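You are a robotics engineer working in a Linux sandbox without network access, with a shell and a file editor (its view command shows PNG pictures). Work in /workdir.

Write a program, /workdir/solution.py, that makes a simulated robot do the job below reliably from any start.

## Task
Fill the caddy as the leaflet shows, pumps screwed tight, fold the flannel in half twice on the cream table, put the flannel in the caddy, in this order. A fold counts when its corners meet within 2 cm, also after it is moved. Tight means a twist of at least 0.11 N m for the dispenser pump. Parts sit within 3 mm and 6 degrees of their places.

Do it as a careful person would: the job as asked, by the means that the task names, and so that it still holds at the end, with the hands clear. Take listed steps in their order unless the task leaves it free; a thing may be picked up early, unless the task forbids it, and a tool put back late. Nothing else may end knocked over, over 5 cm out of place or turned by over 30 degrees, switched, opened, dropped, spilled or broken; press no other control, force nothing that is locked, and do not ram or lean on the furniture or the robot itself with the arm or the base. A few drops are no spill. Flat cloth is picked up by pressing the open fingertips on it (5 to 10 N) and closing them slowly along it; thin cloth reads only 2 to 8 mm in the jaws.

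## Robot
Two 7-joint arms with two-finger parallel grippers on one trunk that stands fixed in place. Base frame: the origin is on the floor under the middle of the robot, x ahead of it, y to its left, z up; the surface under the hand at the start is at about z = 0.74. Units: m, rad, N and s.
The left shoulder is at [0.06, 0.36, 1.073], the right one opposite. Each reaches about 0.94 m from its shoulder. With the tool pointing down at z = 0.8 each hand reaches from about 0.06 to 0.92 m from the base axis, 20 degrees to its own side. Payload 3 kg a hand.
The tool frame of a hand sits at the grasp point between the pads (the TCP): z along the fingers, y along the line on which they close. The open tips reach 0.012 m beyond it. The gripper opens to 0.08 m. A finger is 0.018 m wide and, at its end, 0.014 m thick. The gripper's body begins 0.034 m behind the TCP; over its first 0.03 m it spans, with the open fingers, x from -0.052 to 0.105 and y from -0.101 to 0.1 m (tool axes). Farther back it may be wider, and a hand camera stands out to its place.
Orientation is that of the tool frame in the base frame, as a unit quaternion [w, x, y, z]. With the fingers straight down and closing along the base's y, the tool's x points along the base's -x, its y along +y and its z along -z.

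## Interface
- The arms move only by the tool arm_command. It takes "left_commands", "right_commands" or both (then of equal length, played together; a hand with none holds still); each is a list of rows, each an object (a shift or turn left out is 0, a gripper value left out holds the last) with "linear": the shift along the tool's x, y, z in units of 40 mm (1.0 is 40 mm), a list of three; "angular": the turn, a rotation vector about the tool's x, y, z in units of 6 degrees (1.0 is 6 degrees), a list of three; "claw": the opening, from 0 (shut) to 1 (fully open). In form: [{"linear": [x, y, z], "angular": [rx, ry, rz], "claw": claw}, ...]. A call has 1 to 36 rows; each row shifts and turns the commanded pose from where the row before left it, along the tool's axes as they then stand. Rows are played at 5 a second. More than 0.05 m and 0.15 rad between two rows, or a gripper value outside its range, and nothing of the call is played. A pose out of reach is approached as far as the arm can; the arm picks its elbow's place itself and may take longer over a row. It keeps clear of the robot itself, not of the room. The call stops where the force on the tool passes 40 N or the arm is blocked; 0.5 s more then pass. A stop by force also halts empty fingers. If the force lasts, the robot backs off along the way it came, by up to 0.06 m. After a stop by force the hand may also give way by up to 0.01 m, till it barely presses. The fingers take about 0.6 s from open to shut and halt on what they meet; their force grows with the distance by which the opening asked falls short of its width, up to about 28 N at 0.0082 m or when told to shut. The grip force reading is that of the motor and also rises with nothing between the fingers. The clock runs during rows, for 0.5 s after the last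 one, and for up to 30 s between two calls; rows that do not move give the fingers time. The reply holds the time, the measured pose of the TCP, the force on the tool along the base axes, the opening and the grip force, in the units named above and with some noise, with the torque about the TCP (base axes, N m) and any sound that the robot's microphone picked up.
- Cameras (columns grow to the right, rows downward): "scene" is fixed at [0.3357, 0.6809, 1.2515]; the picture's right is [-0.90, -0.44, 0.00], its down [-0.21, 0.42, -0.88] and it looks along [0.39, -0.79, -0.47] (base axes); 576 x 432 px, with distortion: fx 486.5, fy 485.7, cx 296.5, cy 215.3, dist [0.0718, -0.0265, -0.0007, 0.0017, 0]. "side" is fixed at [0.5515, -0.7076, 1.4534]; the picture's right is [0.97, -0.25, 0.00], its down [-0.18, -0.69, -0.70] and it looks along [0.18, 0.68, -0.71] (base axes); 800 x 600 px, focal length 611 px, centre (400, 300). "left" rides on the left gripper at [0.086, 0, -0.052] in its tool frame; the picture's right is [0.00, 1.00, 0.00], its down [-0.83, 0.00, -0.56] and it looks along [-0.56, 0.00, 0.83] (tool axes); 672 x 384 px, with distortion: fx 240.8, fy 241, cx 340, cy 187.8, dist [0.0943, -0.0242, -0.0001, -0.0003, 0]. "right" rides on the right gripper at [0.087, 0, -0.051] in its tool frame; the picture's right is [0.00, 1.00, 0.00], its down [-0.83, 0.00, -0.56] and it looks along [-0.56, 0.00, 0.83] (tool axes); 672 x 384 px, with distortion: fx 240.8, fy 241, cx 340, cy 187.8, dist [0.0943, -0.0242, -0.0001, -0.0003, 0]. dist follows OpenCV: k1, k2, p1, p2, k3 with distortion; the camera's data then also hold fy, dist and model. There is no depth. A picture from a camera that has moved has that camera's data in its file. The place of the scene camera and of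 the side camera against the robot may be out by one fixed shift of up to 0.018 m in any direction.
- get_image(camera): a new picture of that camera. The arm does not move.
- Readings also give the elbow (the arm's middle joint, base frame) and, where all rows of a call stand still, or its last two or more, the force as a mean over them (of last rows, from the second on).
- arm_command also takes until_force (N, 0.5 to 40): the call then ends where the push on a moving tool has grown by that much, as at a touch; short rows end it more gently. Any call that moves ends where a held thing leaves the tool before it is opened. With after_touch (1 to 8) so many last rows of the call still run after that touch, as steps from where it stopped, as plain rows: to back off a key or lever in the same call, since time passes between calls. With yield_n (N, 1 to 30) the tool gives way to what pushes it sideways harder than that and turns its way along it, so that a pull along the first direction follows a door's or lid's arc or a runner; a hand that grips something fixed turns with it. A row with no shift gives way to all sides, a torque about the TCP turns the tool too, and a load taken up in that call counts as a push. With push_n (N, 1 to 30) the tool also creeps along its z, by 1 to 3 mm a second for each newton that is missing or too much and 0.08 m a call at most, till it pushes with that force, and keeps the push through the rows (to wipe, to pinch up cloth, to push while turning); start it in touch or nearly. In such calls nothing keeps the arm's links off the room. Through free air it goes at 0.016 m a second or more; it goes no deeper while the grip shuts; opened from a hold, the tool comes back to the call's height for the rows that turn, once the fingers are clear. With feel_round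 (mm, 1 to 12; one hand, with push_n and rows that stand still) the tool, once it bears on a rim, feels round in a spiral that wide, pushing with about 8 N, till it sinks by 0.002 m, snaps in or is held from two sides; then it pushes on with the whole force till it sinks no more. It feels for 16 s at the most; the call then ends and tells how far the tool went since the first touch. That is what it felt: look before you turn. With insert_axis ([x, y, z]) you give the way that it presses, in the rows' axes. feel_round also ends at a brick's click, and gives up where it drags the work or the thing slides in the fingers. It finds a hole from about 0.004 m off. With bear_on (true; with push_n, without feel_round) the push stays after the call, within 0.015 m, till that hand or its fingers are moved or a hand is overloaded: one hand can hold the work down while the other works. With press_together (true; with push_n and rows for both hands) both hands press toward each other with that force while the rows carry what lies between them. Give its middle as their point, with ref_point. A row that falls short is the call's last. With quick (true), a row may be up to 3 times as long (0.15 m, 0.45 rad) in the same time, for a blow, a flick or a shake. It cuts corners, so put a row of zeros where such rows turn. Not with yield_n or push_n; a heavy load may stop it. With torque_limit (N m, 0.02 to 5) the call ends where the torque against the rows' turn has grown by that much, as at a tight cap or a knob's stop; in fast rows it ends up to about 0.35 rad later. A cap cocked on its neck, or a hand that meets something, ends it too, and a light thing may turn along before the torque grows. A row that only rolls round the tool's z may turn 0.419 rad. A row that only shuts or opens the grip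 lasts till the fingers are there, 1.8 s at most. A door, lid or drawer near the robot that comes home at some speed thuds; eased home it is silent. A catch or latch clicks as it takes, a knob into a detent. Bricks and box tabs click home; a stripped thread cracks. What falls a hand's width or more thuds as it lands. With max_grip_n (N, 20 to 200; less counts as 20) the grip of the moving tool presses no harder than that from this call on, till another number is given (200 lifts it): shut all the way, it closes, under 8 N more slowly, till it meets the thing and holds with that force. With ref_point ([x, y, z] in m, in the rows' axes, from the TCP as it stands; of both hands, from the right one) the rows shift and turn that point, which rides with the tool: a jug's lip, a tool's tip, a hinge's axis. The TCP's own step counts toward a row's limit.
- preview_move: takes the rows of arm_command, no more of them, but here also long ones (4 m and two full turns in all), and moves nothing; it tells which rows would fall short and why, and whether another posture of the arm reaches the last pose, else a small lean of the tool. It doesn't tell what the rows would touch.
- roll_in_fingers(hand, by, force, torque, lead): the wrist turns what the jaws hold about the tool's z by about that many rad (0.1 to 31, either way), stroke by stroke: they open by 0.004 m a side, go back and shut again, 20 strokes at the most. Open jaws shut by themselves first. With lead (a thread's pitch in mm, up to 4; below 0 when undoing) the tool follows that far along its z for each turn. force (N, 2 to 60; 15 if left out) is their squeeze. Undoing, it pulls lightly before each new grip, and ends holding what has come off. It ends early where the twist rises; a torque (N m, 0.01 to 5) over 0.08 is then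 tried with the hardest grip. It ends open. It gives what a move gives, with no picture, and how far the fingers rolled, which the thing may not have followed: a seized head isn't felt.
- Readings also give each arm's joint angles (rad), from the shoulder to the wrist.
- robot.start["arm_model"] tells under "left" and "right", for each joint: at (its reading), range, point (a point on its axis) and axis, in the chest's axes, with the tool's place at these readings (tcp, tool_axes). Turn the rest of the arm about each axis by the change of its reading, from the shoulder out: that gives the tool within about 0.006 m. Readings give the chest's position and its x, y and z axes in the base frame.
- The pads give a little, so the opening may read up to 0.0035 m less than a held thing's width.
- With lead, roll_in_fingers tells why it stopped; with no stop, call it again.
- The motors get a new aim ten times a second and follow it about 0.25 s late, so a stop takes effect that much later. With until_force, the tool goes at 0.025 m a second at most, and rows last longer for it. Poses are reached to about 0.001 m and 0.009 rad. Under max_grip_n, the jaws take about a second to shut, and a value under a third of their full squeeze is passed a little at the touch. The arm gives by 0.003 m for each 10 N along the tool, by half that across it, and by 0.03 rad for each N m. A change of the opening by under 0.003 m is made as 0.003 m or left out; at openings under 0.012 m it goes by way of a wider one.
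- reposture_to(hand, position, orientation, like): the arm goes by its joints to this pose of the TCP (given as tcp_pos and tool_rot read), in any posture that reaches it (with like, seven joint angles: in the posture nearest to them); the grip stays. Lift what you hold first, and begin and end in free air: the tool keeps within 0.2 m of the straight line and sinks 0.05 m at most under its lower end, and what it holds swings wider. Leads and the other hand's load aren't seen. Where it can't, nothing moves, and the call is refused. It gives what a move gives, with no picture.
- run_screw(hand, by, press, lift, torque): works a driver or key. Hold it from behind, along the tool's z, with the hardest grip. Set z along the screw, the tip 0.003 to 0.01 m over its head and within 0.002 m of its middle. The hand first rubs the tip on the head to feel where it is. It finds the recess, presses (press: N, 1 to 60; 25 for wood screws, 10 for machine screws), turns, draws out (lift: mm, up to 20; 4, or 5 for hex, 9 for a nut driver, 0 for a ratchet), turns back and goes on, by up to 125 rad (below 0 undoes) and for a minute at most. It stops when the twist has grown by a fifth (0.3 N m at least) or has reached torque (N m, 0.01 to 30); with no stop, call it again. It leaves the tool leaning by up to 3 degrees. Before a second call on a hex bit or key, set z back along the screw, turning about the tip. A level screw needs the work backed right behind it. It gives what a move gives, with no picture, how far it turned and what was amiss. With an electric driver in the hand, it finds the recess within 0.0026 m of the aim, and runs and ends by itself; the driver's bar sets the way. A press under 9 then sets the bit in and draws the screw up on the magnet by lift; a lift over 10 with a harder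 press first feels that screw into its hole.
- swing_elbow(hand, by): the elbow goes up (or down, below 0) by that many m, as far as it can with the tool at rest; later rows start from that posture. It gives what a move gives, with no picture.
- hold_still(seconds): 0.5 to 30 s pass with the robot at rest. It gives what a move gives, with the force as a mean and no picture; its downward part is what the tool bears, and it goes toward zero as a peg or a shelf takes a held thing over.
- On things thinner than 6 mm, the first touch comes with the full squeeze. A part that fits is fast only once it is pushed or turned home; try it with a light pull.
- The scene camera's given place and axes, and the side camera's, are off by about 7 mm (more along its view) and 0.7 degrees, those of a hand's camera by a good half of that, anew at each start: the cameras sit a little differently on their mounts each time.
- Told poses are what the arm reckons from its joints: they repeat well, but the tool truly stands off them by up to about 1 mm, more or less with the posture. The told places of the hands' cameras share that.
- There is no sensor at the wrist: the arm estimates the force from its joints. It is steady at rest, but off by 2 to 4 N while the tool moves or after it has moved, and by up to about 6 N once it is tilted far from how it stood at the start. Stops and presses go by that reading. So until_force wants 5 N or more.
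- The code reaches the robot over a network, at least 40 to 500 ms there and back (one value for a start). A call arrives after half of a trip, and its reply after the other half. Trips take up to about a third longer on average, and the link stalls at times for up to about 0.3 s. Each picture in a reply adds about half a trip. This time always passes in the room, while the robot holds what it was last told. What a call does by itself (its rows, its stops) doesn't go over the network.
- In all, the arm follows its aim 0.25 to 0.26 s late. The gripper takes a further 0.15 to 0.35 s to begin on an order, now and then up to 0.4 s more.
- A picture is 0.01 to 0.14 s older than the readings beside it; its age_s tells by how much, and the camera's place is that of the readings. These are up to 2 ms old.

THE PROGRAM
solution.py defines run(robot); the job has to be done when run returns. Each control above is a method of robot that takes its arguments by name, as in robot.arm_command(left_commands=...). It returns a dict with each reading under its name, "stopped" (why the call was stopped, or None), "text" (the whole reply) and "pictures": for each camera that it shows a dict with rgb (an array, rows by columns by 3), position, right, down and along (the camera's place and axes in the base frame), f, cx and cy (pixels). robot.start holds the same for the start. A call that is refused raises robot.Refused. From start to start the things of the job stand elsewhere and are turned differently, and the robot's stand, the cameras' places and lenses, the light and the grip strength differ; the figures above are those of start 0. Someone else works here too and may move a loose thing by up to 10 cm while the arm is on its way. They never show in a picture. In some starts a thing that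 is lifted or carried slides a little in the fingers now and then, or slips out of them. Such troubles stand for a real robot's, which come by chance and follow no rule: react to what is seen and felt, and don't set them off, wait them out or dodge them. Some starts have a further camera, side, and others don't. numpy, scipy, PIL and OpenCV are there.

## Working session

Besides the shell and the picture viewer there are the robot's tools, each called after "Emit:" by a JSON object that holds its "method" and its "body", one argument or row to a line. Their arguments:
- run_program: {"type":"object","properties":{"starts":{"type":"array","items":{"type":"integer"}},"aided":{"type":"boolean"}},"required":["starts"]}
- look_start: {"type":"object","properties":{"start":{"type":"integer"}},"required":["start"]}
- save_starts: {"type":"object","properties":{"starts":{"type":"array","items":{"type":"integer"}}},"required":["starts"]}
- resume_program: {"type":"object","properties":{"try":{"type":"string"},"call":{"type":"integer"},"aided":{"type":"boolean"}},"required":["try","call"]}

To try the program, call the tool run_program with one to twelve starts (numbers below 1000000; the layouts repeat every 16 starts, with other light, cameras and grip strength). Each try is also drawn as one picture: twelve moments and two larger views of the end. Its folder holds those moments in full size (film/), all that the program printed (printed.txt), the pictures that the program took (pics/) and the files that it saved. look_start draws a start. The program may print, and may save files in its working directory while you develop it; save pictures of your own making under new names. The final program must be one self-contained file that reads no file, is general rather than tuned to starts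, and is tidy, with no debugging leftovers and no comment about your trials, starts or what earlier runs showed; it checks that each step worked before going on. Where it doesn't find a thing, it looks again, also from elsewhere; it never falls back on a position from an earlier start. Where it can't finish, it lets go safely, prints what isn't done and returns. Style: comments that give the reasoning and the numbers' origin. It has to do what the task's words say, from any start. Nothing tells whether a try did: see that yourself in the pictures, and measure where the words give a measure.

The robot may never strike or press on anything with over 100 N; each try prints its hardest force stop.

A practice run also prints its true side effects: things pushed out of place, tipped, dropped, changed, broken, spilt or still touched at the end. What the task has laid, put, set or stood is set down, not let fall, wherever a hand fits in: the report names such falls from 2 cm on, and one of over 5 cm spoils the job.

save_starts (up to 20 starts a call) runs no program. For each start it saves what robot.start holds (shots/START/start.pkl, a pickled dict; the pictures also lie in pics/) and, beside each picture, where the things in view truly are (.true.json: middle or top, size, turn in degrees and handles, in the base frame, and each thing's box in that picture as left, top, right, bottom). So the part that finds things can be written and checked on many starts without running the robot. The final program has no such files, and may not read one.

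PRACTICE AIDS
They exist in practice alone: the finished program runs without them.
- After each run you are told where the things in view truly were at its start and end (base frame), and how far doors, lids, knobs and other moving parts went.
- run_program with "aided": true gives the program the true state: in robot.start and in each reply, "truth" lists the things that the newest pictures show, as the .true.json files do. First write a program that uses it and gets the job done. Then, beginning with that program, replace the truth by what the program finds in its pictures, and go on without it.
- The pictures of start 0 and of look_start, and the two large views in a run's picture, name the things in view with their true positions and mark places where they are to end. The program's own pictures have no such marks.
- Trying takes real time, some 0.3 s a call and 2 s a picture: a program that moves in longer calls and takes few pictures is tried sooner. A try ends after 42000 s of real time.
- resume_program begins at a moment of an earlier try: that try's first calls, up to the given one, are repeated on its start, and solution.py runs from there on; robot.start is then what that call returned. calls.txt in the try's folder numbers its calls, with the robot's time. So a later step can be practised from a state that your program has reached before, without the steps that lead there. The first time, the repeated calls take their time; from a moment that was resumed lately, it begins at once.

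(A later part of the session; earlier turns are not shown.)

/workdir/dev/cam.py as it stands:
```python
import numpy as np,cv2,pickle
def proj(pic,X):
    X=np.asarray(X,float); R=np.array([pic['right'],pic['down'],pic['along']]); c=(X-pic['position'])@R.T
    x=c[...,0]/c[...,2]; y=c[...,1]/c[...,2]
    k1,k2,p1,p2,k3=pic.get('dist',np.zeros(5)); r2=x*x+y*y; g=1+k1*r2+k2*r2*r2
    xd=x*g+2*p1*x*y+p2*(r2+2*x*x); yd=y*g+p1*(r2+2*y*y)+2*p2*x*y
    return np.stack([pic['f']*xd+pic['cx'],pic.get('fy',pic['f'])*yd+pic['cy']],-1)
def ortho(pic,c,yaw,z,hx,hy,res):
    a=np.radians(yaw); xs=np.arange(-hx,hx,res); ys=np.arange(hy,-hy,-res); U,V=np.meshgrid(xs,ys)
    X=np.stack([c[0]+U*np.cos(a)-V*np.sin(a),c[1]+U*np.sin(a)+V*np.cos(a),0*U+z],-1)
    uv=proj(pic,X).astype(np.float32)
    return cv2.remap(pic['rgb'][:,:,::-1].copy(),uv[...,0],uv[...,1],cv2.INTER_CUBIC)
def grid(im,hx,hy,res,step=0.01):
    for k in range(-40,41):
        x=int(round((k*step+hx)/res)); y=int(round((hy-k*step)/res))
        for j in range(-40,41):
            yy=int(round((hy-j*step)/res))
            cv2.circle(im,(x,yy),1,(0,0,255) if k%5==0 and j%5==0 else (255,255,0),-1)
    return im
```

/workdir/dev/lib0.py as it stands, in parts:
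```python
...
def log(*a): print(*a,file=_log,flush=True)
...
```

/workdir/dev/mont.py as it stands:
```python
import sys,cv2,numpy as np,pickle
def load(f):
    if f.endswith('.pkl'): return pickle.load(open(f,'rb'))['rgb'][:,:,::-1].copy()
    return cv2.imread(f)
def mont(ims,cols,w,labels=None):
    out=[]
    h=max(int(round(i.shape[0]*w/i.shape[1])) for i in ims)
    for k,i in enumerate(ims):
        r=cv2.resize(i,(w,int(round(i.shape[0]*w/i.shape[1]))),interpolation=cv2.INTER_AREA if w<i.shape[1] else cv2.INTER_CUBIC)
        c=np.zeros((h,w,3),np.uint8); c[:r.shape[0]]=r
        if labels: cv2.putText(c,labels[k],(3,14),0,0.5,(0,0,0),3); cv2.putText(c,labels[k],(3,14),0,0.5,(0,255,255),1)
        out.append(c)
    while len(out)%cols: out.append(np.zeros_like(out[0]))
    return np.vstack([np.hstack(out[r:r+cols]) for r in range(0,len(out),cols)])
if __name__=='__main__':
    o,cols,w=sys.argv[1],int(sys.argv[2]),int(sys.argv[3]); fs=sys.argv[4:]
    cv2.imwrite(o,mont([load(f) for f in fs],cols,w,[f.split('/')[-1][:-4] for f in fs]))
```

Emit:
{"method": "run_program", "body": {
  "starts": [0,1,3,4,5,6,8,9,11,13,14,15],
  "aided": true
}}

```text
start 0: the program ran to its end; ended at 158 s after 82 calls; force stops 0; side effects: none; picture: runs/007_start0/film.png
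truly, at the start (base frame, m): caddy middle [0.823, -0.261, 0.755], turned -95.0 degrees; hand wash bottle middle [0.597, -0.214, 0.789], turned -89.0 degrees; hand lotion bottle middle [0.65, -0.313, 0.789], turned -86.0 degrees; soap bar middle [0.634, -0.119, 0.771], turned -3.0 degrees; dispenser pump middle [0.641, -0.386, 0.805], turned -90.0 degrees; dispenser pump middle [0.641, -0.446, 0.805], turned -90.0 degrees; flannel middle [0.765, 0.273, 0.761], its own corners [[0.864, 0.297, 0.744], [0.808, 0.173, 0.743], [0.818, 0.22, 0.769], [0.692, 0.39, 0.743]], 31% lying open; cream table top [0.915, -0.02, 0.74], turned -90.0 degrees; caddy top [0.82, -0.292, 0.746], turned -95.0 degrees; pump holder middle [0.648, -0.416, 0.777], turned -90.0 degrees
truly, at the end (base frame, m): caddy middle [0.823, -0.261, 0.755], turned -95.0 degrees; hand wash bottle middle [0.702, -0.61, 0.789], turned -90.0 degrees; hand lotion bottle middle [0.65, -0.313, 0.789], turned -86.0 degrees; soap bar middle [0.611, -0.602, 0.771], turned -89.0 degrees; dispenser pump middle [0.641, -0.386, 0.805], turned -90.0 degrees; dispenser pump middle [0.641, -0.446, 0.805], turned -90.0 degrees; flannel middle [0.828, -0.286, 0.77], its own corners [[0.776, -0.341, 0.749], [0.774, -0.336, 0.759], [0.81, -0.382, 0.764], [0.775, -0.216, 0.761]], 25% lying open; cream table top [0.915, -0.02, 0.74], turned -90.0 degrees; caddy top [0.82, -0.292, 0.746], turned -95.0 degrees; pump holder middle [0.648, -0.416, 0.777], turned -90.0 degrees; leaflet middle [1.134, -0.043, 0.873], turned -88.0 degrees
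[44, 50] 194 170 1103 158.1

start 1: the program ran to its end; ended at 199 s after 82 calls; force stops 0; side effects: none; picture: runs/007_start1/film.png
truly, at the start (base frame, m): caddy middle [0.837, -0.288, 0.755], turned -62.0 degrees; hand wash bottle middle [0.614, -0.2, 0.789], turned -79.0 degrees; hand lotion bottle middle [0.643, -0.324, 0.789], turned -70.0 degrees; soap bar middle [0.639, -0.087, 0.771], turned 14.0 degrees; dispenser pump middle [0.629, -0.403, 0.805], turned -101.0 degrees; dispenser pump middle [0.618, -0.462, 0.805], turned -101.0 degrees; flannel middle [0.765, 0.273, 0.761], its own corners [[0.864, 0.297, 0.744], [0.808, 0.173, 0.743], [0.818, 0.22, 0.769], [0.692, 0.39, 0.743]], 31% lying open; cream table top [0.915, -0.02, 0.74], turned -90.0 degrees; caddy top [0.851, -0.316, 0.746], turned -62.0 degrees; pump holder middle [0.631, -0.434, 0.777], turned -101.0 degrees
truly, at the end (base frame, m): caddy middle [0.837, -0.288, 0.755], turned -62.0 degrees; hand wash bottle middle [0.7, -0.611, 0.789], turned -90.0 degrees; hand lotion bottle middle [0.643, -0.324, 0.789], turned -70.0 degrees; soap bar middle [0.61, -0.6, 0.771], turned -91.0 degrees; dispenser pump middle [0.629, -0.403, 0.805], turned -101.0 degrees; dispenser pump middle [0.618, -0.462, 0.805], turned -101.0 degrees; flannel middle [0.862, -0.281, 0.772], its own corners [[0.963, -0.242, 0.779], [0.786, -0.217, 0.785], [0.826, -0.261, 0.764], [0.952, -0.258, 0.791]], 31% lying open; cream table top [0.915, -0.02, 0.74], turned -90.0 degrees; caddy top [0.851, -0.316, 0.746], turned -62.0 degrees; pump holder middle [0.631, -0.434, 0.777], turned -101.0 degrees; leaflet middle [1.135, -0.212, 0.873], turned -89.0 degrees
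[121, 232] 284 179 1377 197.6

start 3: the program ran to its end; ended at 136 s after 82 calls; force stops 0; side effects: none; picture: runs/007_start3/film.png
truly, at the start (base frame, m): caddy middle [0.831, -0.213, 0.755], turned -93.0 degrees; hand wash bottle middle [0.656, -0.208, 0.789], turned -117.0 degrees; hand lotion bottle middle [0.664, -0.309, 0.789], turned -105.0 degrees; soap bar middle [0.654, -0.003, 0.771], turned 16.0 degrees; dispenser pump middle [0.674, -0.45, 0.805], turned -122.0 degrees; dispenser pump middle [0.642, -0.501, 0.805], turned -122.0 degrees; flannel middle [0.765, 0.273, 0.761], its own corners [[0.864, 0.296, 0.744], [0.808, 0.173, 0.743], [0.818, 0.22, 0.769], [0.692, 0.39, 0.743]], 31% lying open; cream table top [0.915, -0.02, 0.74], turned -90.0 degrees; caddy top [0.829, -0.244, 0.746], turned -93.0 degrees; pump holder middle [0.664, -0.479, 0.777], turned -122.0 degrees
truly, at the end (base frame, m): caddy middle [0.831, -0.213, 0.755], turned -93.0 degrees; hand wash bottle middle [0.701, -0.611, 0.789], turned -90.0 degrees; hand lotion bottle middle [0.664, -0.309, 0.789], turned -105.0 degrees; soap bar middle [0.611, -0.599, 0.771], turned 2.0 degrees; dispenser pump middle [0.674, -0.45, 0.805], turned -122.0 degrees; dispenser pump middle [0.642, -0.501, 0.805], turned -122.0 degrees; flannel middle [0.771, 0.119, 0.754], its own corners [[0.728, -0.051, 0.744], [0.664, 0.173, 0.743], [0.706, 0.141, 0.766], [0.883, 0.157, 0.745]], 50% lying open; cream table top [0.915, -0.02, 0.74], turned -90.0 degrees; caddy top [0.829, -0.244, 0.746], turned -93.0 degrees; pump holder middle [0.664, -0.479, 0.777], turned -122.0 degrees; leaflet middle [1.096, -0.033, 0.873], turned -90.0 degrees
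[57, 177] 259 259 606 135.7

start 4: the program ran to its end; ended at 160 s after 82 calls; force stops 0; side effects: basin cloth is still touched; picture: runs/007_start4/film.png
truly, at the start (base frame, m): caddy middle [0.851, -0.329, 0.755], turned -92.0 degrees; hand wash bottle middle [0.633, -0.181, 0.789], turned -79.0 degrees; hand lotion bottle middle [0.636, -0.295, 0.789], turned -102.0 degrees; soap bar middle [0.705, -0.157, 0.771], turned 8.0 degrees; dispenser pump middle [0.639, -0.427, 0.805], turned -108.0 degrees; dispenser pump middle [0.62, -0.484, 0.805], turned -108.0 degrees; flannel middle [0.765, 0.273, 0.761], its own corners [[0.864, 0.296, 0.744], [0.808, 0.173, 0.743], [0.818, 0.22, 0.769], [0.692, 0.39, 0.743]], 31% lying open; cream table top [0.915, -0.02, 0.74], turned -90.0 degrees; caddy top [0.85, -0.36, 0.746], turned -92.0 degrees; pump holder middle [0.636, -0.457, 0.777], turned -108.0 degrees
truly, at the end (base frame, m): caddy middle [0.851, -0.329, 0.755], turned -92.0 degrees; hand wash bottle middle [0.698, -0.611, 0.789], turned -90.0 degrees; hand lotion bottle middle [0.636, -0.295, 0.789], turned -102.0 degrees; soap bar middle [0.61, -0.602, 0.771], turned -90.0 degrees; dispenser pump middle [0.639, -0.427, 0.805], turned -108.0 degrees; dispenser pump middle [0.62, -0.484, 0.805], turned -108.0 degrees; flannel middle [0.849, -0.332, 0.802], its own corners [[0.795, -0.291, 0.826], [0.777, -0.349, 0.81], [0.88, -0.279, 0.749], [0.849, -0.259, 0.788]], 19% lying open; cream table top [0.915, -0.02, 0.74], turned -90.0 degrees; caddy top [0.85, -0.36, 0.746], turned -92.0 degrees; pump holder middle [0.636, -0.457, 0.777], turned -108.0 degrees; leaflet middle [1.074, -0.16, 0.873], turned -90.0 degrees
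[179, 254] 299 139 980 160.2

start 5: the program ran to its end; ended at 164 s after 82 calls; force stops 0; side effects: none; picture: runs/007_start5/film.png
truly, at the start (base frame, m): caddy middle [0.816, -0.211, 0.755], turned -87.0 degrees; hand wash bottle middle [0.613, -0.192, 0.789], turned -92.0 degrees; hand lotion bottle middle [0.647, -0.305, 0.789], turned -75.0 degrees; soap bar middle [0.597, -0.13, 0.771], turned 3.0 degrees; dispenser pump middle [0.677, -0.401, 0.805], turned -122.0 degrees; dispenser pump middle [0.645, -0.451, 0.805], turned -122.0 degrees; flannel middle [0.765, 0.273, 0.761], its own corners [[0.864, 0.296, 0.744], [0.808, 0.173, 0.743], [0.818, 0.22, 0.769], [0.692, 0.39, 0.743]], 31% lying open; cream table top [0.915, -0.02, 0.74], turned -90.0 degrees; caddy top [0.818, -0.242, 0.746], turned -87.0 degrees; pump holder middle [0.667, -0.43, 0.777], turned -122.0 degrees
truly, at the end (base frame, m): caddy middle [0.816, -0.211, 0.755], turned -87.0 degrees; hand wash bottle middle [0.703, -0.61, 0.789], turned -90.0 degrees; hand lotion bottle middle [0.647, -0.305, 0.789], turned -75.0 degrees; soap bar middle [0.609, -0.601, 0.771], turned -91.0 degrees; dispenser pump middle [0.677, -0.401, 0.805], turned -122.0 degrees; dispenser pump middle [0.645, -0.451, 0.805], turned -122.0 degrees; flannel middle [0.835, -0.244, 0.766], its own corners [[0.778, -0.321, 0.751], [0.787, -0.184, 0.749], [0.854, -0.177, 0.749], [0.887, -0.291, 0.749]], 30% lying open; cream table top [0.915, -0.02, 0.74], turned -90.0 degrees; caddy top [0.818, -0.242, 0.746], turned -87.0 degrees; pump holder middle [0.667, -0.43, 0.777], turned -122.0 degrees; leaflet middle [1.112, -0.256, 0.873], turned -93.0 degrees
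[38, 242] 205 163 1132 163.1

start 6: the program ran to its end; ended at 137 s after 81 calls; force stops 1, the hardest at 40 N; side effects: none; picture: runs/007_start6/film.png
truly, at the start (base frame, m): caddy middle [0.826, -0.237, 0.755], turned -108.0 degrees; hand wash bottle middle [0.612, -0.203, 0.789], turned -68.0 degrees; hand lotion bottle middle [0.608, -0.318, 0.789], turned -85.0 degrees; soap bar middle [0.604, -0.095, 0.771], turned 28.0 degrees; dispenser pump middle [0.72, -0.471, 0.805], turned -97.0 degrees; dispenser pump middle [0.713, -0.531, 0.805], turned -97.0 degrees; flannel middle [0.765, 0.273, 0.761], its own corners [[0.864, 0.296, 0.744], [0.808, 0.173, 0.743], [0.818, 0.22, 0.769], [0.692, 0.39, 0.743]], 31% lying open; cream table top [0.915, -0.02, 0.74], turned -90.0 degrees; caddy top [0.816, -0.267, 0.746], turned -108.0 degrees; pump holder middle [0.723, -0.502, 0.777], turned -97.0 degrees
truly, at the end (base frame, m): caddy middle [0.826, -0.237, 0.755], turned -108.0 degrees; hand wash bottle middle [0.692, -0.608, 0.789], turned -95.0 degrees; hand lotion bottle middle [0.608, -0.318, 0.789], turned -85.0 degrees; soap bar middle [0.609, -0.599, 0.771], turned -90.0 degrees; dispenser pump middle [0.72, -0.471, 0.805], turned -97.0 degrees; dispenser pump middle [0.713, -0.528, 0.805], turned -97.0 degrees; flannel middle [0.659, 0.198, 0.753], its own corners [[0.614, 0.271, 0.743], [0.655, 0.091, 0.747], [0.586, 0.332, 0.754], [0.828, 0.198, 0.744]], 46% lying open; cream table top [0.915, -0.02, 0.74], turned -90.0 degrees; caddy top [0.816, -0.267, 0.746], turned -108.0 degrees; pump holder middle [0.723, -0.501, 0.777], turned -97.0 degrees; leaflet middle [1.117, -0.193, 0.873], turned -94.0 degrees
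[68, 184] 277 277 656 136.6

start 8: the program ran to its end; ended at 169 s after 83 calls; force stops 0; side effects: none; picture: runs/007_start8/film.png
truly, at the start (base frame, m): caddy middle [0.852, -0.306, 0.755], turned -106.0 degrees; hand wash bottle middle [0.65, -0.189, 0.789], turned -106.0 degrees; hand lotion bottle middle [0.673, -0.277, 0.789], turned -104.0 degrees; soap bar middle [0.721, -0.101, 0.771], turned 0.0 degrees; dispenser pump middle [0.655, -0.45, 0.805], turned -90.0 degrees; dispenser pump middle [0.655, -0.51, 0.805], turned -90.0 degrees; flannel middle [0.765, 0.273, 0.761], its own corners [[0.864, 0.296, 0.744], [0.808, 0.173, 0.743], [0.818, 0.22, 0.769], [0.692, 0.39, 0.743]], 31% lying open; cream table top [0.915, -0.02, 0.74], turned -90.0 degrees; caddy top [0.843, -0.336, 0.746], turned -106.0 degrees; pump holder middle [0.662, -0.48, 0.777], turned -90.0 degrees
truly, at the end (base frame, m): caddy middle [0.852, -0.306, 0.755], turned -106.0 degrees; hand wash bottle middle [0.697, -0.61, 0.789], turned -90.0 degrees; hand lotion bottle middle [0.673, -0.277, 0.789], turned -104.0 degrees; soap bar middle [0.612, -0.601, 0.771], turned -90.0 degrees; dispenser pump middle [0.655, -0.45, 0.805], turned -90.0 degrees; dispenser pump middle [0.655, -0.51, 0.805], turned -90.0 degrees; flannel middle [0.641, 0.169, 0.755], its own corners [[0.717, 0.097, 0.743], [0.543, 0.217, 0.774], [0.79, 0.223, 0.745], [0.541, 0.175, 0.761]], 37% lying open; cream table top [0.915, -0.02, 0.74], turned -90.0 degrees; caddy top [0.843, -0.336, 0.746], turned -106.0 degrees; pump holder middle [0.662, -0.48, 0.777], turned -90.0 degrees; leaflet middle [1.121, -0.098, 0.873], turned -94.0 degrees
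[43, 159] 254 254 928 168.6

start 9: the program ran to its end; ended at 169 s after 82 calls; force stops 0; side effects: none; picture: runs/007_start9/film.png
truly, at the start (base frame, m): caddy middle [0.839, -0.325, 0.755], turned -75.0 degrees; hand wash bottle middle [0.636, -0.204, 0.789], turned -79.0 degrees; hand lotion bottle middle [0.614, -0.285, 0.789], turned -64.0 degrees; soap bar middle [0.719, -0.009, 0.771], turned -9.0 degrees; dispenser pump middle [0.627, -0.363, 0.805], turned -90.0 degrees; dispenser pump middle [0.627, -0.423, 0.805], turned -90.0 degrees; flannel middle [0.765, 0.273, 0.761], its own corners [[0.864, 0.296, 0.744], [0.808, 0.173, 0.743], [0.818, 0.22, 0.769], [0.692, 0.39, 0.743]], 31% lying open; cream table top [0.915, -0.02, 0.74], turned -90.0 degrees; caddy top [0.847, -0.355, 0.746], turned -75.0 degrees; pump holder middle [0.634, -0.393, 0.777], turned -90.0 degrees
truly, at the end (base frame, m): caddy middle [0.839, -0.325, 0.755], turned -75.0 degrees; hand wash bottle middle [0.699, -0.611, 0.789], turned -90.0 degrees; hand lotion bottle middle [0.614, -0.285, 0.789], turned -64.0 degrees; soap bar middle [0.852, 0.004, 0.752], turned -63.0 degrees; dispenser pump middle [0.627, -0.363, 0.805], turned -90.0 degrees; dispenser pump middle [0.627, -0.423, 0.805], turned -90.0 degrees; flannel middle [0.738, 0.065, 0.751], its own corners [[0.84, -0.022, 0.792], [0.595, 0.006, 0.754], [0.71, 0.165, 0.743], [0.786, 0.07, 0.753]], 50% lying open; cream table top [0.915, -0.02, 0.74], turned -90.0 degrees; caddy top [0.847, -0.355, 0.746], turned -75.0 degrees; pump holder middle [0.634, -0.393, 0.777], turned -90.0 degrees; leaflet middle [1.132, -0.045, 0.873], turned -86.0 degrees
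[245, 253] 250 250 844 168.4

start 11: the program ran to its end; ended at 147 s after 82 calls; force stops 0; side effects: none; picture: runs/007_start11/film.png
truly, at the start (base frame, m): caddy middle [0.851, -0.273, 0.755], turned -112.0 degrees; hand wash bottle middle [0.655, -0.184, 0.789], turned -67.0 degrees; hand lotion bottle middle [0.64, -0.303, 0.789], turned -53.0 degrees; soap bar middle [0.637, -0.066, 0.771], turned -25.0 degrees; dispenser pump middle [0.647, -0.439, 0.805], turned -91.0 degrees; dispenser pump middle [0.646, -0.499, 0.805], turned -91.0 degrees; flannel middle [0.765, 0.273, 0.761], its own corners [[0.864, 0.296, 0.744], [0.808, 0.173, 0.743], [0.818, 0.22, 0.769], [0.692, 0.39, 0.743]], 31% lying open; cream table top [0.915, -0.02, 0.74], turned -90.0 degrees; caddy top [0.84, -0.302, 0.746], turned -112.0 degrees; pump holder middle [0.654, -0.469, 0.777], turned -91.0 degrees
truly, at the end (base frame, m): caddy middle [0.851, -0.273, 0.755], turned -112.0 degrees; hand wash bottle middle [0.703, -0.61, 0.789], turned -90.0 degrees; hand lotion bottle middle [0.64, -0.303, 0.789], turned -53.0 degrees; soap bar middle [0.61, -0.6, 0.771], turned -90.0 degrees; dispenser pump middle [0.647, -0.439, 0.805], turned -91.0 degrees; dispenser pump middle [0.648, -0.498, 0.805], turned -95.0 degrees; flannel middle [0.767, 0.273, 0.759], its own corners [[0.877, 0.307, 0.745], [0.803, 0.172, 0.743], [0.811, 0.215, 0.764], [0.682, 0.384, 0.743]], 33% lying open; cream table top [0.915, -0.02, 0.74], turned -90.0 degrees; caddy top [0.84, -0.302, 0.746], turned -112.0 degrees; pump holder middle [0.654, -0.469, 0.777], turned -91.0 degrees; leaflet middle [1.12, -0.262, 0.873], turned -86.0 degrees
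[50, 98] 244 244 659 146.8

start 13: the program ran to its end; ended at 161 s after 82 calls; force stops 0; side effects: none; picture: runs/007_start13/film.png
truly, at the start (base frame, m): caddy middle [0.829, -0.294, 0.755], turned -82.0 degrees; hand wash bottle middle [0.643, -0.195, 0.789], turned -90.0 degrees; hand lotion bottle middle [0.628, -0.305, 0.789], turned -67.0 degrees; soap bar middle [0.726, -0.001, 0.771], turned 16.0 degrees; dispenser pump middle [0.636, -0.395, 0.805], turned -72.0 degrees; dispenser pump middle [0.655, -0.452, 0.805], turned -72.0 degrees; flannel middle [0.765, 0.273, 0.761], its own corners [[0.864, 0.297, 0.744], [0.808, 0.173, 0.743], [0.818, 0.22, 0.769], [0.692, 0.39, 0.743]], 31% lying open; cream table top [0.915, -0.02, 0.74], turned -90.0 degrees; caddy top [0.834, -0.325, 0.746], turned -82.0 degrees; pump holder middle [0.652, -0.421, 0.777], turned -72.0 degrees
truly, at the end (base frame, m): caddy middle [0.829, -0.294, 0.755], turned -82.0 degrees; hand wash bottle middle [0.702, -0.61, 0.789], turned -90.0 degrees; hand lotion bottle middle [0.628, -0.305, 0.789], turned -67.0 degrees; soap bar middle [0.616, -0.601, 0.771], turned 0.0 degrees; dispenser pump middle [0.636, -0.395, 0.805], turned -72.0 degrees; dispenser pump middle [0.655, -0.452, 0.805], turned -72.0 degrees; flannel middle [0.846, -0.33, 0.766], its own corners [[0.863, -0.262, 0.752], [0.793, -0.343, 0.784], [0.863, -0.412, 0.749], [0.775, -0.375, 0.749]], 23% lying open; cream table top [0.915, -0.02, 0.74], turned -90.0 degrees; caddy top [0.834, -0.325, 0.746], turned -82.0 degrees; pump holder middle [0.652, -0.421, 0.777], turned -72.0 degrees; leaflet middle [1.093, -0.142, 0.873], turned -85.0 degrees
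[51, 119] 201 150 1234 160.8

start 14: the program ran to its end; ended at 160 s after 82 calls; force stops 0; side effects: none; picture: runs/007_start14/film.png
truly, at the start (base frame, m): caddy middle [0.838, -0.345, 0.755], turned -111.0 degrees; hand wash bottle middle [0.703, -0.111, 0.789], turned -72.0 degrees; hand lotion bottle middle [0.608, -0.301, 0.789], turned -120.0 degrees; soap bar middle [0.622, -0.224, 0.771], turned 29.0 degrees; dispenser pump middle [0.603, -0.381, 0.805], turned -93.0 degrees; dispenser pump middle [0.599, -0.441, 0.805], turned -93.0 degrees; flannel middle [0.765, 0.273, 0.761], its own corners [[0.864, 0.296, 0.744], [0.808, 0.173, 0.743], [0.818, 0.22, 0.769], [0.692, 0.39, 0.743]], 31% lying open; cream table top [0.915, -0.02, 0.74], turned -90.0 degrees; caddy top [0.828, -0.374, 0.746], turned -111.0 degrees; pump holder middle [0.608, -0.411, 0.777], turned -93.0 degrees
truly, at the end (base frame, m): caddy middle [0.838, -0.345, 0.755], turned -111.0 degrees; hand wash bottle middle [0.702, -0.609, 0.789], turned -90.0 degrees; hand lotion bottle middle [0.608, -0.301, 0.789], turned -120.0 degrees; soap bar middle [0.609, -0.599, 0.771], turned -89.0 degrees; dispenser pump middle [0.603, -0.381, 0.805], turned -93.0 degrees; dispenser pump middle [0.599, -0.441, 0.805], turned -93.0 degrees; flannel middle [0.836, -0.383, 0.765], its own corners [[0.812, -0.384, 0.749], [0.87, -0.485, 0.751], [0.792, -0.295, 0.781], [0.856, -0.424, 0.75]], 27% lying open; cream table top [0.915, -0.02, 0.74], turned -90.0 degrees; caddy top [0.828, -0.374, 0.746], turned -111.0 degrees; pump holder middle [0.608, -0.411, 0.777], turned -93.0 degrees
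[60, 97] 253 208 1082 159.5

start 15: the program ran to its end; ended at 158 s after 81 calls; force stops 1, the hardest at 40 N; side effects: none; picture: runs/007_start15/film.png
truly, at the start (base frame, m): caddy middle [0.847, -0.291, 0.755], turned -93.0 degrees; hand wash bottle middle [0.724, -0.109, 0.789], turned -74.0 degrees; hand lotion bottle middle [0.659, -0.299, 0.789], turned -98.0 degrees; soap bar middle [0.721, -0.028, 0.771], turned -17.0 degrees; dispenser pump middle [0.646, -0.384, 0.805], turned -74.0 degrees; dispenser pump middle [0.663, -0.442, 0.805], turned -74.0 degrees; flannel middle [0.765, 0.273, 0.761], its own corners [[0.864, 0.296, 0.744], [0.808, 0.173, 0.743], [0.818, 0.22, 0.769], [0.692, 0.39, 0.743]], 31% lying open; cream table top [0.915, -0.02, 0.74], turned -90.0 degrees; caddy top [0.845, -0.322, 0.746], turned -93.0 degrees; pump holder middle [0.661, -0.411, 0.777], turned -74.0 degrees
truly, at the end (base frame, m): caddy middle [0.847, -0.291, 0.755], turned -93.0 degrees; hand wash bottle middle [0.7, -0.61, 0.789], turned -90.0 degrees; hand lotion bottle middle [0.659, -0.299, 0.789], turned -98.0 degrees; soap bar middle [0.608, -0.6, 0.771], turned -90.0 degrees; dispenser pump middle [0.646, -0.384, 0.805], turned -74.0 degrees; dispenser pump middle [0.663, -0.442, 0.805], turned -74.0 degrees; flannel middle [0.867, -0.305, 0.768], its own corners [[0.891, -0.342, 0.749], [0.758, -0.331, 0.75], [0.885, -0.232, 0.797], [0.967, -0.269, 0.758]], 28% lying open; cream table top [0.915, -0.02, 0.74], turned -90.0 degrees; caddy top [0.845, -0.322, 0.746], turned -93.0 degrees; pump holder middle [0.661, -0.411, 0.777], turned -74.0 degrees; leaflet middle [1.087, -0.058, 0.873], turned -91.0 degrees
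[35, 134] 263 218 876 157.8
```

```bash
cd /workdir; cat > dev/tops.py <<'E'
import sys,glob,os,pickle,re,cv2,numpy as np
sys.path.insert(0,'dev')
from cam import *
from mont import mont
# tops.py run tags(comma) cols width [starts]
run,tags,cols,w=sys.argv[1],sys.argv[2].split(','),int(sys.argv[3]),int(sys.argv[4])
dirs=sorted(glob.glob(f'runs/{run}_start*'),key=lambda d:int(d.split('start')[1]))
if len(sys.argv)>5: dirs=[d for d in dirs if d.split('start')[1] in sys.argv[5].split(',')]
C=eval(os.environ.get('C','(0.73,0.13)')); H=float(os.environ.get('H',0.22))
ims=[];lab=[]
for d in dirs:
    L=open(d+'/log.txt').read()
    for t in tags:
        f=f'{d}/shot_{t}.pkl'; res=2*H/w
        if not os.path.exists(f): ims.append(np.zeros((w,w,3),np.uint8)); lab.append(''); continue
        im=ortho(pickle.load(open(f,'rb')),C,-90,0.745,H,H,res)
        m=re.search(r'^'+t+r' cloth (\[\[.*\]\])',L,re.M)
        if m:
            for n,c in zip('ABCD',eval(m.group(1))):
                u=int((-(c[1]-C[1])+H)/res); v=int((H-(c[0]-C[0]))/res); cv2.circle(im,(u,v),2,(255,0,0),-1); cv2.putText(im,n,(u+2,v),0,0.4,(255,0,0),1)
        ims.append(im); lab.append(d.split('start')[1]+' '+t)
cv2.imwrite('v/a.png',mont(ims,cols,w,lab))
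E
python3 dev/tops.py 007 brought,spread 6 280; grep -c SHORT runs/007*/log.txt | tr '\n' ' '
```

```text
runs/007_start0/log.txt:4 runs/007_start1/log.txt:5 runs/007_start11/log.txt:13 runs/007_start13/log.txt:6 runs/007_start14/log.txt:10 runs/007_start15/log.txt:10 runs/007_start3/log.txt:8 runs/007_start4/log.txt:5 runs/007_start5/log.txt:11 runs/007_start6/log.txt:13 runs/007_start8/log.txt:8 runs/007_start9/log.txt:7 
```

View /workdir/v/a.png

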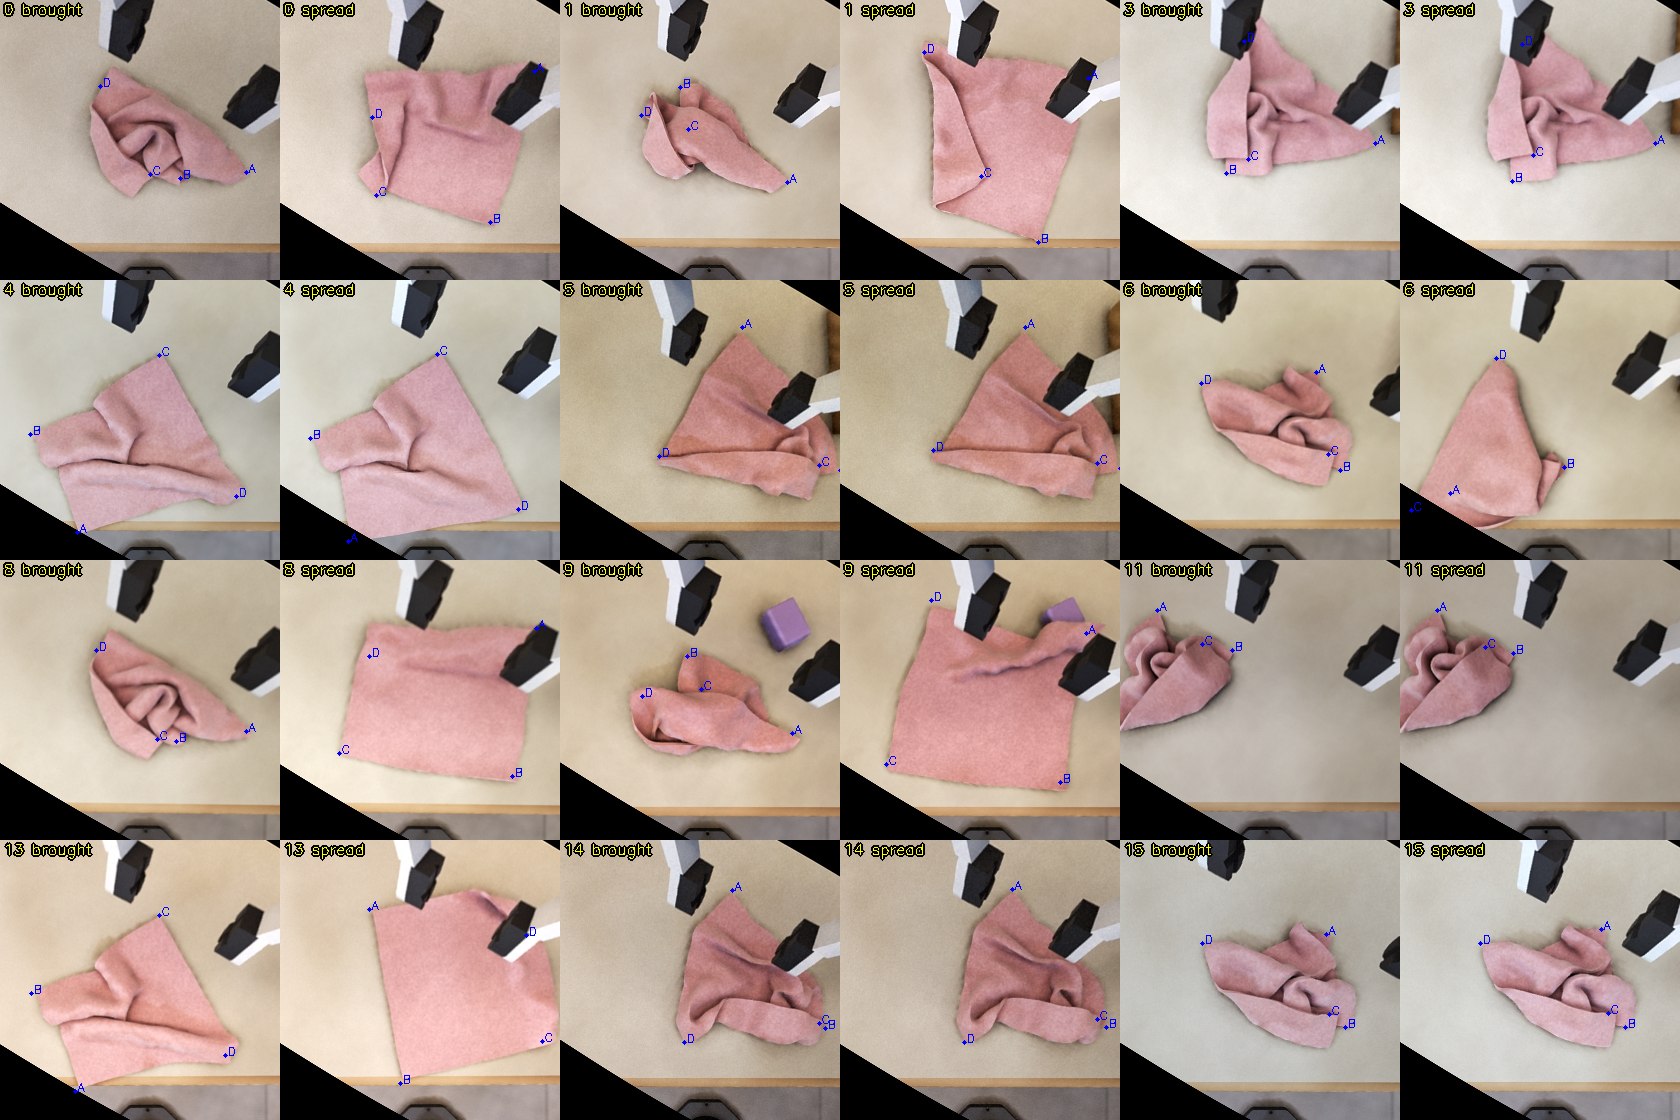

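```bash
cd /workdir; for s in 8 13; do echo == $s; grep -vE "^(left_(contact|moment|grip|elbow|tool)|right_|left_joint)" runs/007_start$s/log.txt | sed -E 's/ q=\[[^]]*\]//; s/ M=\[[^]]*\]//; s/ g=[0-9.]*//' | cut -c1-190; done
```

```text
== 8
{'bring': 'A1', 'side': 1, 'edge': 0, 'arc': 1, 'lean': 15, 'op2': 0.04, 'd2': 0.06, 'roll2': 9, 'dz2': 0.001, 'carry': 'deep'}
SHORT time: 58.3
left_tcp_pos: [0.7652, 0.1629, 0.9597]
T 58.3
down t=61.5 left p=[0.8468, 0.3002, 0.7563] F=[0.6, 1.1, 4.5] w=0.04 j=[0.07, 1.204, 0.01, 0.977, -0.012, 0.888, -0.093] stop=None
pinch t=64.5 left p=[0.8468, 0.3002, 0.7564] F=[0.1, 0.3, 2.4] w=0.004 j=[0.072, 1.206, 0.009, 0.974, -0.014, 0.89, -0.089] stop=None
brought cloth [[0.68, -0.038, 0.747], [0.665, 0.073, 0.743], [0.668, 0.103, 0.762], [0.808, 0.198, 0.743]] open 0.35 top 0.797
spread [0.79622873 0.18183098] -126.05513803923574 [ 0.68773796 -0.01955755] 67.23838270890792
 t=77.9 left p=[0.798, 0.1822, 0.7584] F=[-2.7, 1.4, 9.1] w=0.0397 j=[0.026, 1.134, 0.321, 1.143, -0.37, 0.908, -1.808] stop=None
 t=77.9 right p=[0.6863, -0.0183, 0.7542] F=[0.0, -0.2, -1.6] w=0.04 j=[0.288, 0.977, 0.258, 1.442, -0.302, 0.761, -0.517] stop=None
 t=82.6 left p=[0.7989, 0.1823, 0.7588] F=[-1.1, 0.5, 9.2] w=0.0042 j=[0.03, 1.138, 0.319, 1.131, -0.37, 0.918, -1.81] stop=None
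 t=82.6 right p=[0.6853, -0.0182, 0.7537] F=[-0.8, 1.1, -0.5] w=0.0044 j=[0.288, 0.977, 0.26, 1.442, -0.3, 0.763, -0.517] stop=None
hang1 cloth [[0.58, -0.046, 1.026], [0.588, -0.024, 0.814], [0.583, 0.247, 0.844], [0.592, 0.195, 0.954]] open 0.17 top 1.046
 t=85.9 left p=[0.5793, 0.193, 1.0266] F=[1.8, 0.0, -0.4] w=0.0038 j=[-0.105, 0.047, 0.419, 2.135, -0.019, 0.97, -1.246] stop=None
 t=85.9 right p=[0.5795, -0.0232, 1.0295] F=[1.0, 1.5, -1.2] w=0.0043 j=[0.141, 0.276, 0.473, 1.85, -0.148, 1.045, -0.902] stop=None
 t=89.5 left p=[0.8102, 0.1928, 0.7695] F=[2.3, -0.4, 0.5] w=0.0038 j=[0.143, 0.991, 0.03, 1.562, -0.483, 0.033, -0.934] stop=None
 t=89.5 right p=[0.8092, -0.0228, 0.7698] F=[0.3, 2.1, -0.2] w=0.0042 j=[0.353, 1.143, 0.066, 1.229, -0.616, 0.274, -0.656] stop=None
spread cloth [[0.842, -0.053, 0.75], [0.609, -0.015, 0.75], [0.646, 0.257, 0.744], [0.798, 0.209, 0.743]] open 0.77 top 0.781
edge 0.2745050090617656 -7.746365107036775
 t=105.7 left p=[0.6587, 0.2407, 0.7564] F=[1.6, 0.7, 6.8] w=0.0031 j=[-0.014, 0.716, 0.199, 1.941, -0.253, 0.504, -1.351] stop=None
 t=105.7 right p=[0.6252, -0.0032, 0.7561] F=[0.3, 1.7, 4.6] w=0.0 j=[0.319, 0.855, 0.265, 1.677, -0.34, 0.654, -0.667] stop=None
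hang2 cloth [[0.723, 0.093, 0.743], [0.516, 0.205, 0.794], [0.596, 0.215, 1.007], [0.546, 0.191, 0.765]] open 0.22 top 1.021
STOPPED stopped in row 10 (left hand): the held thing left the tool; the commanded pose is now the
half cloth [[0.721, 0.095, 0.743], [0.525, 0.209, 0.771], [0.772, 0.246, 0.746], [0.535, 0.166, 0.753]] open 0.37 top 0.784
SHORT time: 115.0
left_tcp_pos: [0.5972, 0.2875, 0.8615]
near cloth [[0.721, 0.095, 0.743], [0.525, 0.209, 0.771], [0.772, 0.246, 0.746], [0.535, 0.166, 0.753]] open 0.37 top 0.784
placed cloth [[0.721, 0.095, 0.743], [0.535, 0.198, 0.751], [0.772, 0.246, 0.746], [0.536, 0.163, 0.752]] open 0.36 top 0.78
opened cloth [[0.721, 0.095, 0.743], [0.527, 0.206, 0.762], [0.772, 0.246, 0.746], [0.535, 0.165, 0.752]] open 0.37 top 0.78
fold1 cloth [[0.721, 0.095, 0.743], [0.527, 0.206, 0.762], [0.772, 0.246, 0.746], [0.535, 0.165, 0.752]] open 0.37 top 0.78
down2 t=127.5 left p=[0.7053, 0.2004, 0.7621] F=[0.9, -0.8, 4.6] w=0.0398 j=[0.356, 0.82, -0.147, 1.691, 0.428, 0.677, -0.307] stop=None
pinch2 t=129.4 left p=[0.707, 0.1971, 0.7597] F=[0.2, -3.3, 15.5] w=0.0049 j=[0.494, 0.845, -0.269, 1.688, 0.347, 0.651, -0.187] stop=None
SHORT time: 132.3
left_tcp_pos: [0.6913, 0.1495, 0.7747]
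arc2 cloth [[0.717, 0.097, 0.743], [0.545, 0.218, 0.77], [0.717, 0.215, 0.777], [0.541, 0.176, 0.762]] open 0.32 top 0.782
placed2 cloth [[0.716, 0.096, 0.743], [0.548, 0.218, 0.773], [0.722, 0.216, 0.765], [0.543, 0.176, 0.764]] open 0.33 top 0.782
fold2 cloth [[0.717, 0.097, 0.743], [0.543, 0.217, 0.774], [0.79, 0.223, 0.745], [0.541, 0.175, 0.761]] open 0.37 top 0.783
SHORT time: 146.3
left_tcp_pos: [0.6094, 0.2857, 0.9953]
SHORT time: 148.5
left_tcp_pos: [0.6097, 0.2858, 0.9951]
SHORT time: 149.9
left_tcp_pos: [0.6097, 0.2858, 0.9951]
down3 t=149.9 right p=[0.6215, 0.1176, 0.8455] F=[-1.0, 0.1, -1.4] w=0.08 j=[1.466, 1.566, -1.517, 1.272, 1.55, 1.522, 2.072] stop=None
pinch3 t=151.9 right p=[0.6216, 0.1176, 0.8455] F=[-1.1, -0.7, -1.8] w=0.0 j=[1.466, 1.566, -1.515, 1.272, 1.55, 1.52, 2.072] stop=None
SHORT time: 153.9
left_tcp_pos: [0.6096, 0.2858, 0.9952]
carried cloth [[0.717, 0.097, 0.743], [0.543, 0.217, 0.774], [0.79, 0.223, 0.745], [0.541, 0.175, 0.761]] open 0.37 top 0.783
laid cloth [[0.717, 0.097, 0.743], [0.543, 0.217, 0.774], [0.79, 0.223, 0.745], [0.541, 0.175, 0.761]] open 0.37 top 0.783
SHORT time: 168.6
left_tcp_pos: [0.6095, 0.286, 0.9951]
end cloth [[0.717, 0.097, 0.743], [0.543, 0.217, 0.774], [0.79, 0.223, 0.745], [0.541, 0.175, 0.761]] open 0.37 top 0.783
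== 13
{'bring': 'D1', 'side': 2, 'edge': 1, 'arc': 0, 'lean': 15, 'op2': 0.05, 'd2': 0.06, 'roll2': 0, 'dz2': 0.001, 'carry': 'deep'}
SHORT time: 50.5
left_tcp_pos: [0.7648, 0.1845, 0.9553]
T 50.5
down t=53.7 left p=[0.7059, 0.3734, 0.7558] F=[-0.9, -0.5, 4.6] w=0.0402 j=[-0.168, 0.787, 0.15, 1.785, -0.194, 0.586, -0.775] stop=None
pinch t=60.3 left p=[0.7066, 0.3734, 0.7564] F=[-1.9, 0.2, 4.9] w=0.0064 j=[-0.166, 0.785, 0.148, 1.787, -0.195, 0.581, -0.773] stop=None
brought cloth [[0.554, 0.231, 0.743], [0.709, 0.301, 0.743], [0.832, 0.1, 0.743], [0.611, -0.005, 0.743]] open 0.67 top 0.777
spread [0.56530069 0.21449866] -55.59530583325149 [0.6126136 0.0149348] 85.37234535553063
 t=75.9 left p=[0.5655, 0.2144, 0.7549] F=[-3.9, 0.6, 8.3] w=0.0395 j=[0.393, 0.555, -0.093, 2.258, 0.138, 0.332, -0.785] stop=None
 t=75.9 right p=[0.6126, 0.0159, 0.7562] F=[-0.2, -1.7, 8.3] w=0.0398 j=[0.351, 0.853, 0.265, 1.682, -0.33, 0.644, -0.693] stop=None
 t=83.2 left p=[0.5655, 0.2145, 0.7557] F=[-0.5, 1.4, 4.0] w=0.0056 j=[0.387, 0.553, -0.087, 2.26, 0.141, 0.328, -0.789] stop=None
 t=83.2 right p=[0.613, 0.0159, 0.7562] F=[-0.8, -0.3, 6.9] w=0.0062 j=[0.354, 0.853, 0.264, 1.681, -0.333, 0.648, -0.689] stop=None
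hang1 cloth [[0.581, 0.209, 1.029], [0.566, 0.172, 0.754], [0.589, -0.066, 0.797], [0.578, -0.056, 1.033]] open 0.14 top 1.037
 t=86.2 left p=[0.5802, 0.1927, 1.0282] F=[0.2, -0.3, 0.0] w=0.0027 j=[0.386, 0.042, -0.075, 2.131, 0.003, 0.97, -1.265] stop=None
 t=86.2 right p=[0.5809, -0.0244, 1.028] F=[-1.8, 2.3, 1.8] w=0.0062 j=[0.185, 0.276, 0.421, 1.847, -0.124, 1.047, -0.918] stop=None
 t=89.6 left p=[0.8099, 0.1935, 0.7687] F=[-0.8, 2.1, 0.1] w=0.0027 j=[0.267, 0.986, -0.047, 1.592, 0.061, 0.01, -1.384] stop=None
 t=89.6 right p=[0.8092, -0.0225, 0.7693] F=[-0.2, 1.0, 1.7] w=0.0061 j=[0.377, 1.141, 0.035, 1.234, -0.567, 0.264, -0.679] stop=None
spread cloth [[0.841, 0.209, 0.745], [0.568, 0.161, 0.743], [0.633, -0.062, 0.743], [0.8, -0.037, 0.749]] open 0.9 top 0.768
edge 0.23228000344411917 16.25033803379041
 t=104.1 left p=[0.5902, 0.1406, 0.7557] F=[-0.4, 1.9, 5.8] w=0.0 j=[0.613, 0.646, -0.197, 2.084, 0.281, 0.429, -1.087] stop=None
 t=104.1 right p=[0.64, -0.0329, 0.7565] F=[-3.3, -0.4, 7.8] w=0.0069 j=[0.255, 0.85, 0.281, 1.689, -0.358, 0.651, -1.122] stop=None
hang2 cloth [[0.688, 0.075, 0.744], [0.524, -0.093, 0.839], [0.603, -0.068, 1.009], [0.618, -0.045, 0.765]] open 0.17 top 1.025
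half cloth [[0.71, 0.055, 0.743], [0.627, -0.022, 0.778], [0.778, -0.064, 0.836], [0.594, -0.042, 0.743]] open 0.31 top 0.842
near cloth [[0.73, -0.007, 0.745], [0.613, -0.006, 0.775], [0.568, -0.11, 0.743], [0.575, -0.003, 0.743]] open 0.28 top 0.784
STOPPED stopped in row 7 (left hand): the arm was blocked (arm near the other arm); the commanded 
placed cloth [[0.742, 0.027, 0.744], [0.631, 0.01, 0.775], [0.607, -0.103, 0.753], [0.594, -0.001, 0.743]] open 0.28 top 0.785
opened cloth [[0.734, 0.036, 0.744], [0.624, 0.009, 0.779], [0.624, -0.126, 0.743], [0.588, -0.002, 0.743]] open 0.29 top 0.785
fold1 cloth [[0.734, 0.036, 0.744], [0.623, 0.008, 0.777], [0.624, -0.13, 0.743], [0.587, -0.003, 0.743]] open 0.29 top 0.785
SHORT time: 125.4
left_tcp_pos: [0.7147, -0.0323, 0.7646]
down2 t=125.4 left p=[0.7147, -0.0323, 0.7646] F=[-3.2, 1.5, 20.9] w=0.0498 j=[0.454, 1.117, 0.131, 1.11, -0.134, 0.92, -0.099] stop=None
SHORT time: 127.5
left_tcp_pos: [0.7133, -0.0361, 0.7638]
pinch2 t=127.5 left p=[0.7133, -0.0361, 0.7638] F=[-6.8, -5.2, 31.3] w=0.0232 j=[0.461, 1.121, 0.129, 1.112, -0.134, 0.909, -0.087] stop=None
SHORT time: 129.3
left_tcp_pos: [0.7065, -0.0345, 0.7698]
arc2 cloth [[0.736, 0.029, 0.744], [0.63, 0.006, 0.775], [0.638, -0.128, 0.746], [0.593, -0.008, 0.743]] open 0.27 top 0.779
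placed2 cloth [[0.716, -0.016, 0.744], [0.607, -0.028, 0.775], [0.611, -0.163, 0.745], [0.57, -0.034, 0.743]] open 0.27 top 0.778
STOPPED stopped in row 2 (left hand): the arm was blocked (arm near the other arm); the commanded 
fold2 cloth [[0.717, -0.011, 0.745], [0.607, -0.023, 0.774], [0.608, -0.18, 0.743], [0.569, -0.033, 0.743]] open 0.3 top 0.781
STOPPED stopped in row 6 (right hand): the force on the tool changed by as much as was asked; the 
down3 t=143.3 right p=[0.6658, -0.054, 0.7692] F=[-1.4, 1.1, 6.8] w=0.0798 j=[0.452, 0.826, 0.017, 1.648, -0.031, 0.667, 0.326] stop=stopped in row 6 (right hand): the force on the tool chan
pinch3 t=146.4 right p=[0.6652, -0.0547, 0.7706] F=[-1.7, 0.6, 9.7] w=0.025 j=[0.452, 0.82, 0.017, 1.658, -0.03, 0.658, 0.33] stop=None
carried cloth [[0.908, -0.198, 0.929], [0.841, -0.275, 0.949], [0.893, -0.336, 0.87], [0.834, -0.318, 0.917]] open 0.15 top 0.984
SHORT time: 154.1
left_tcp_pos: [0.5995, 0.2994, 0.9993]
laid cloth [[0.865, -0.261, 0.753], [0.798, -0.336, 0.783], [0.863, -0.412, 0.749], [0.779, -0.367, 0.749]] open 0.19 top 0.801
SHORT time: 160.8
left_tcp_pos: [0.5999, 0.2992, 0.9992]
end cloth [[0.863, -0.262, 0.752], [0.793, -0.343, 0.784], [0.863, -0.412, 0.749], [0.775, -0.375, 0.749]] open 0.23 top 0.8
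```

```bash
cd /workdir; python3 - <<'E'
import pickle
st=pickle.load(open('shots/0/start.pkl','rb'))
m=st['arm_model']
print(m.keys())
for h in ('left','right'):
    print(h,m[h].keys())
    for j in m[h]['joints']: print(j)
    print(m[h]['tcp'],m[h]['tool_axes'])
E
cat runs/007_start8/calls.txt | sed -n 30,60p | tr '\n' ';'
```

```text
dict_keys(['left', 'right'])
left dict_keys(['at', 'range', 'point', 'axis', 'slides', 'tcp', 'tool_axes'])
30 55.4 s arm_command;31 55.7 s get_image;32 58.3 s arm_command;33 58.5 s get_image;34 61.5 s arm_command;35 64.5 s arm_command;36 68.5 s arm_command;37 70.3 s arm_command;38 73.3 s arm_command;39 73.5 s get_image;40 77.9 s arm_command;41 82.6 s arm_command;42 85.9 s arm_command;43 89.5 s arm_command;44 90.8 s arm_command;45 94.2 s arm_command;46 94.5 s get_image;47 94.9 s get_image;48 98.4 s arm_command;49 105.7 s arm_command;50 106.0 s get_image;51 109.1 s arm_command;52 112.0 s arm_command;53 112.2 s get_image;54 115.0 s arm_command;55 115.2 s get_image;56 118.4 s arm_command;57 120.1 s arm_command;58 124.3 s arm_command;59 124.6 s get_image;60 125.0 s get_image;Traceback (most recent call last):
  File "<stdin>", line 7, in <module>
KeyError: 'joints'
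```

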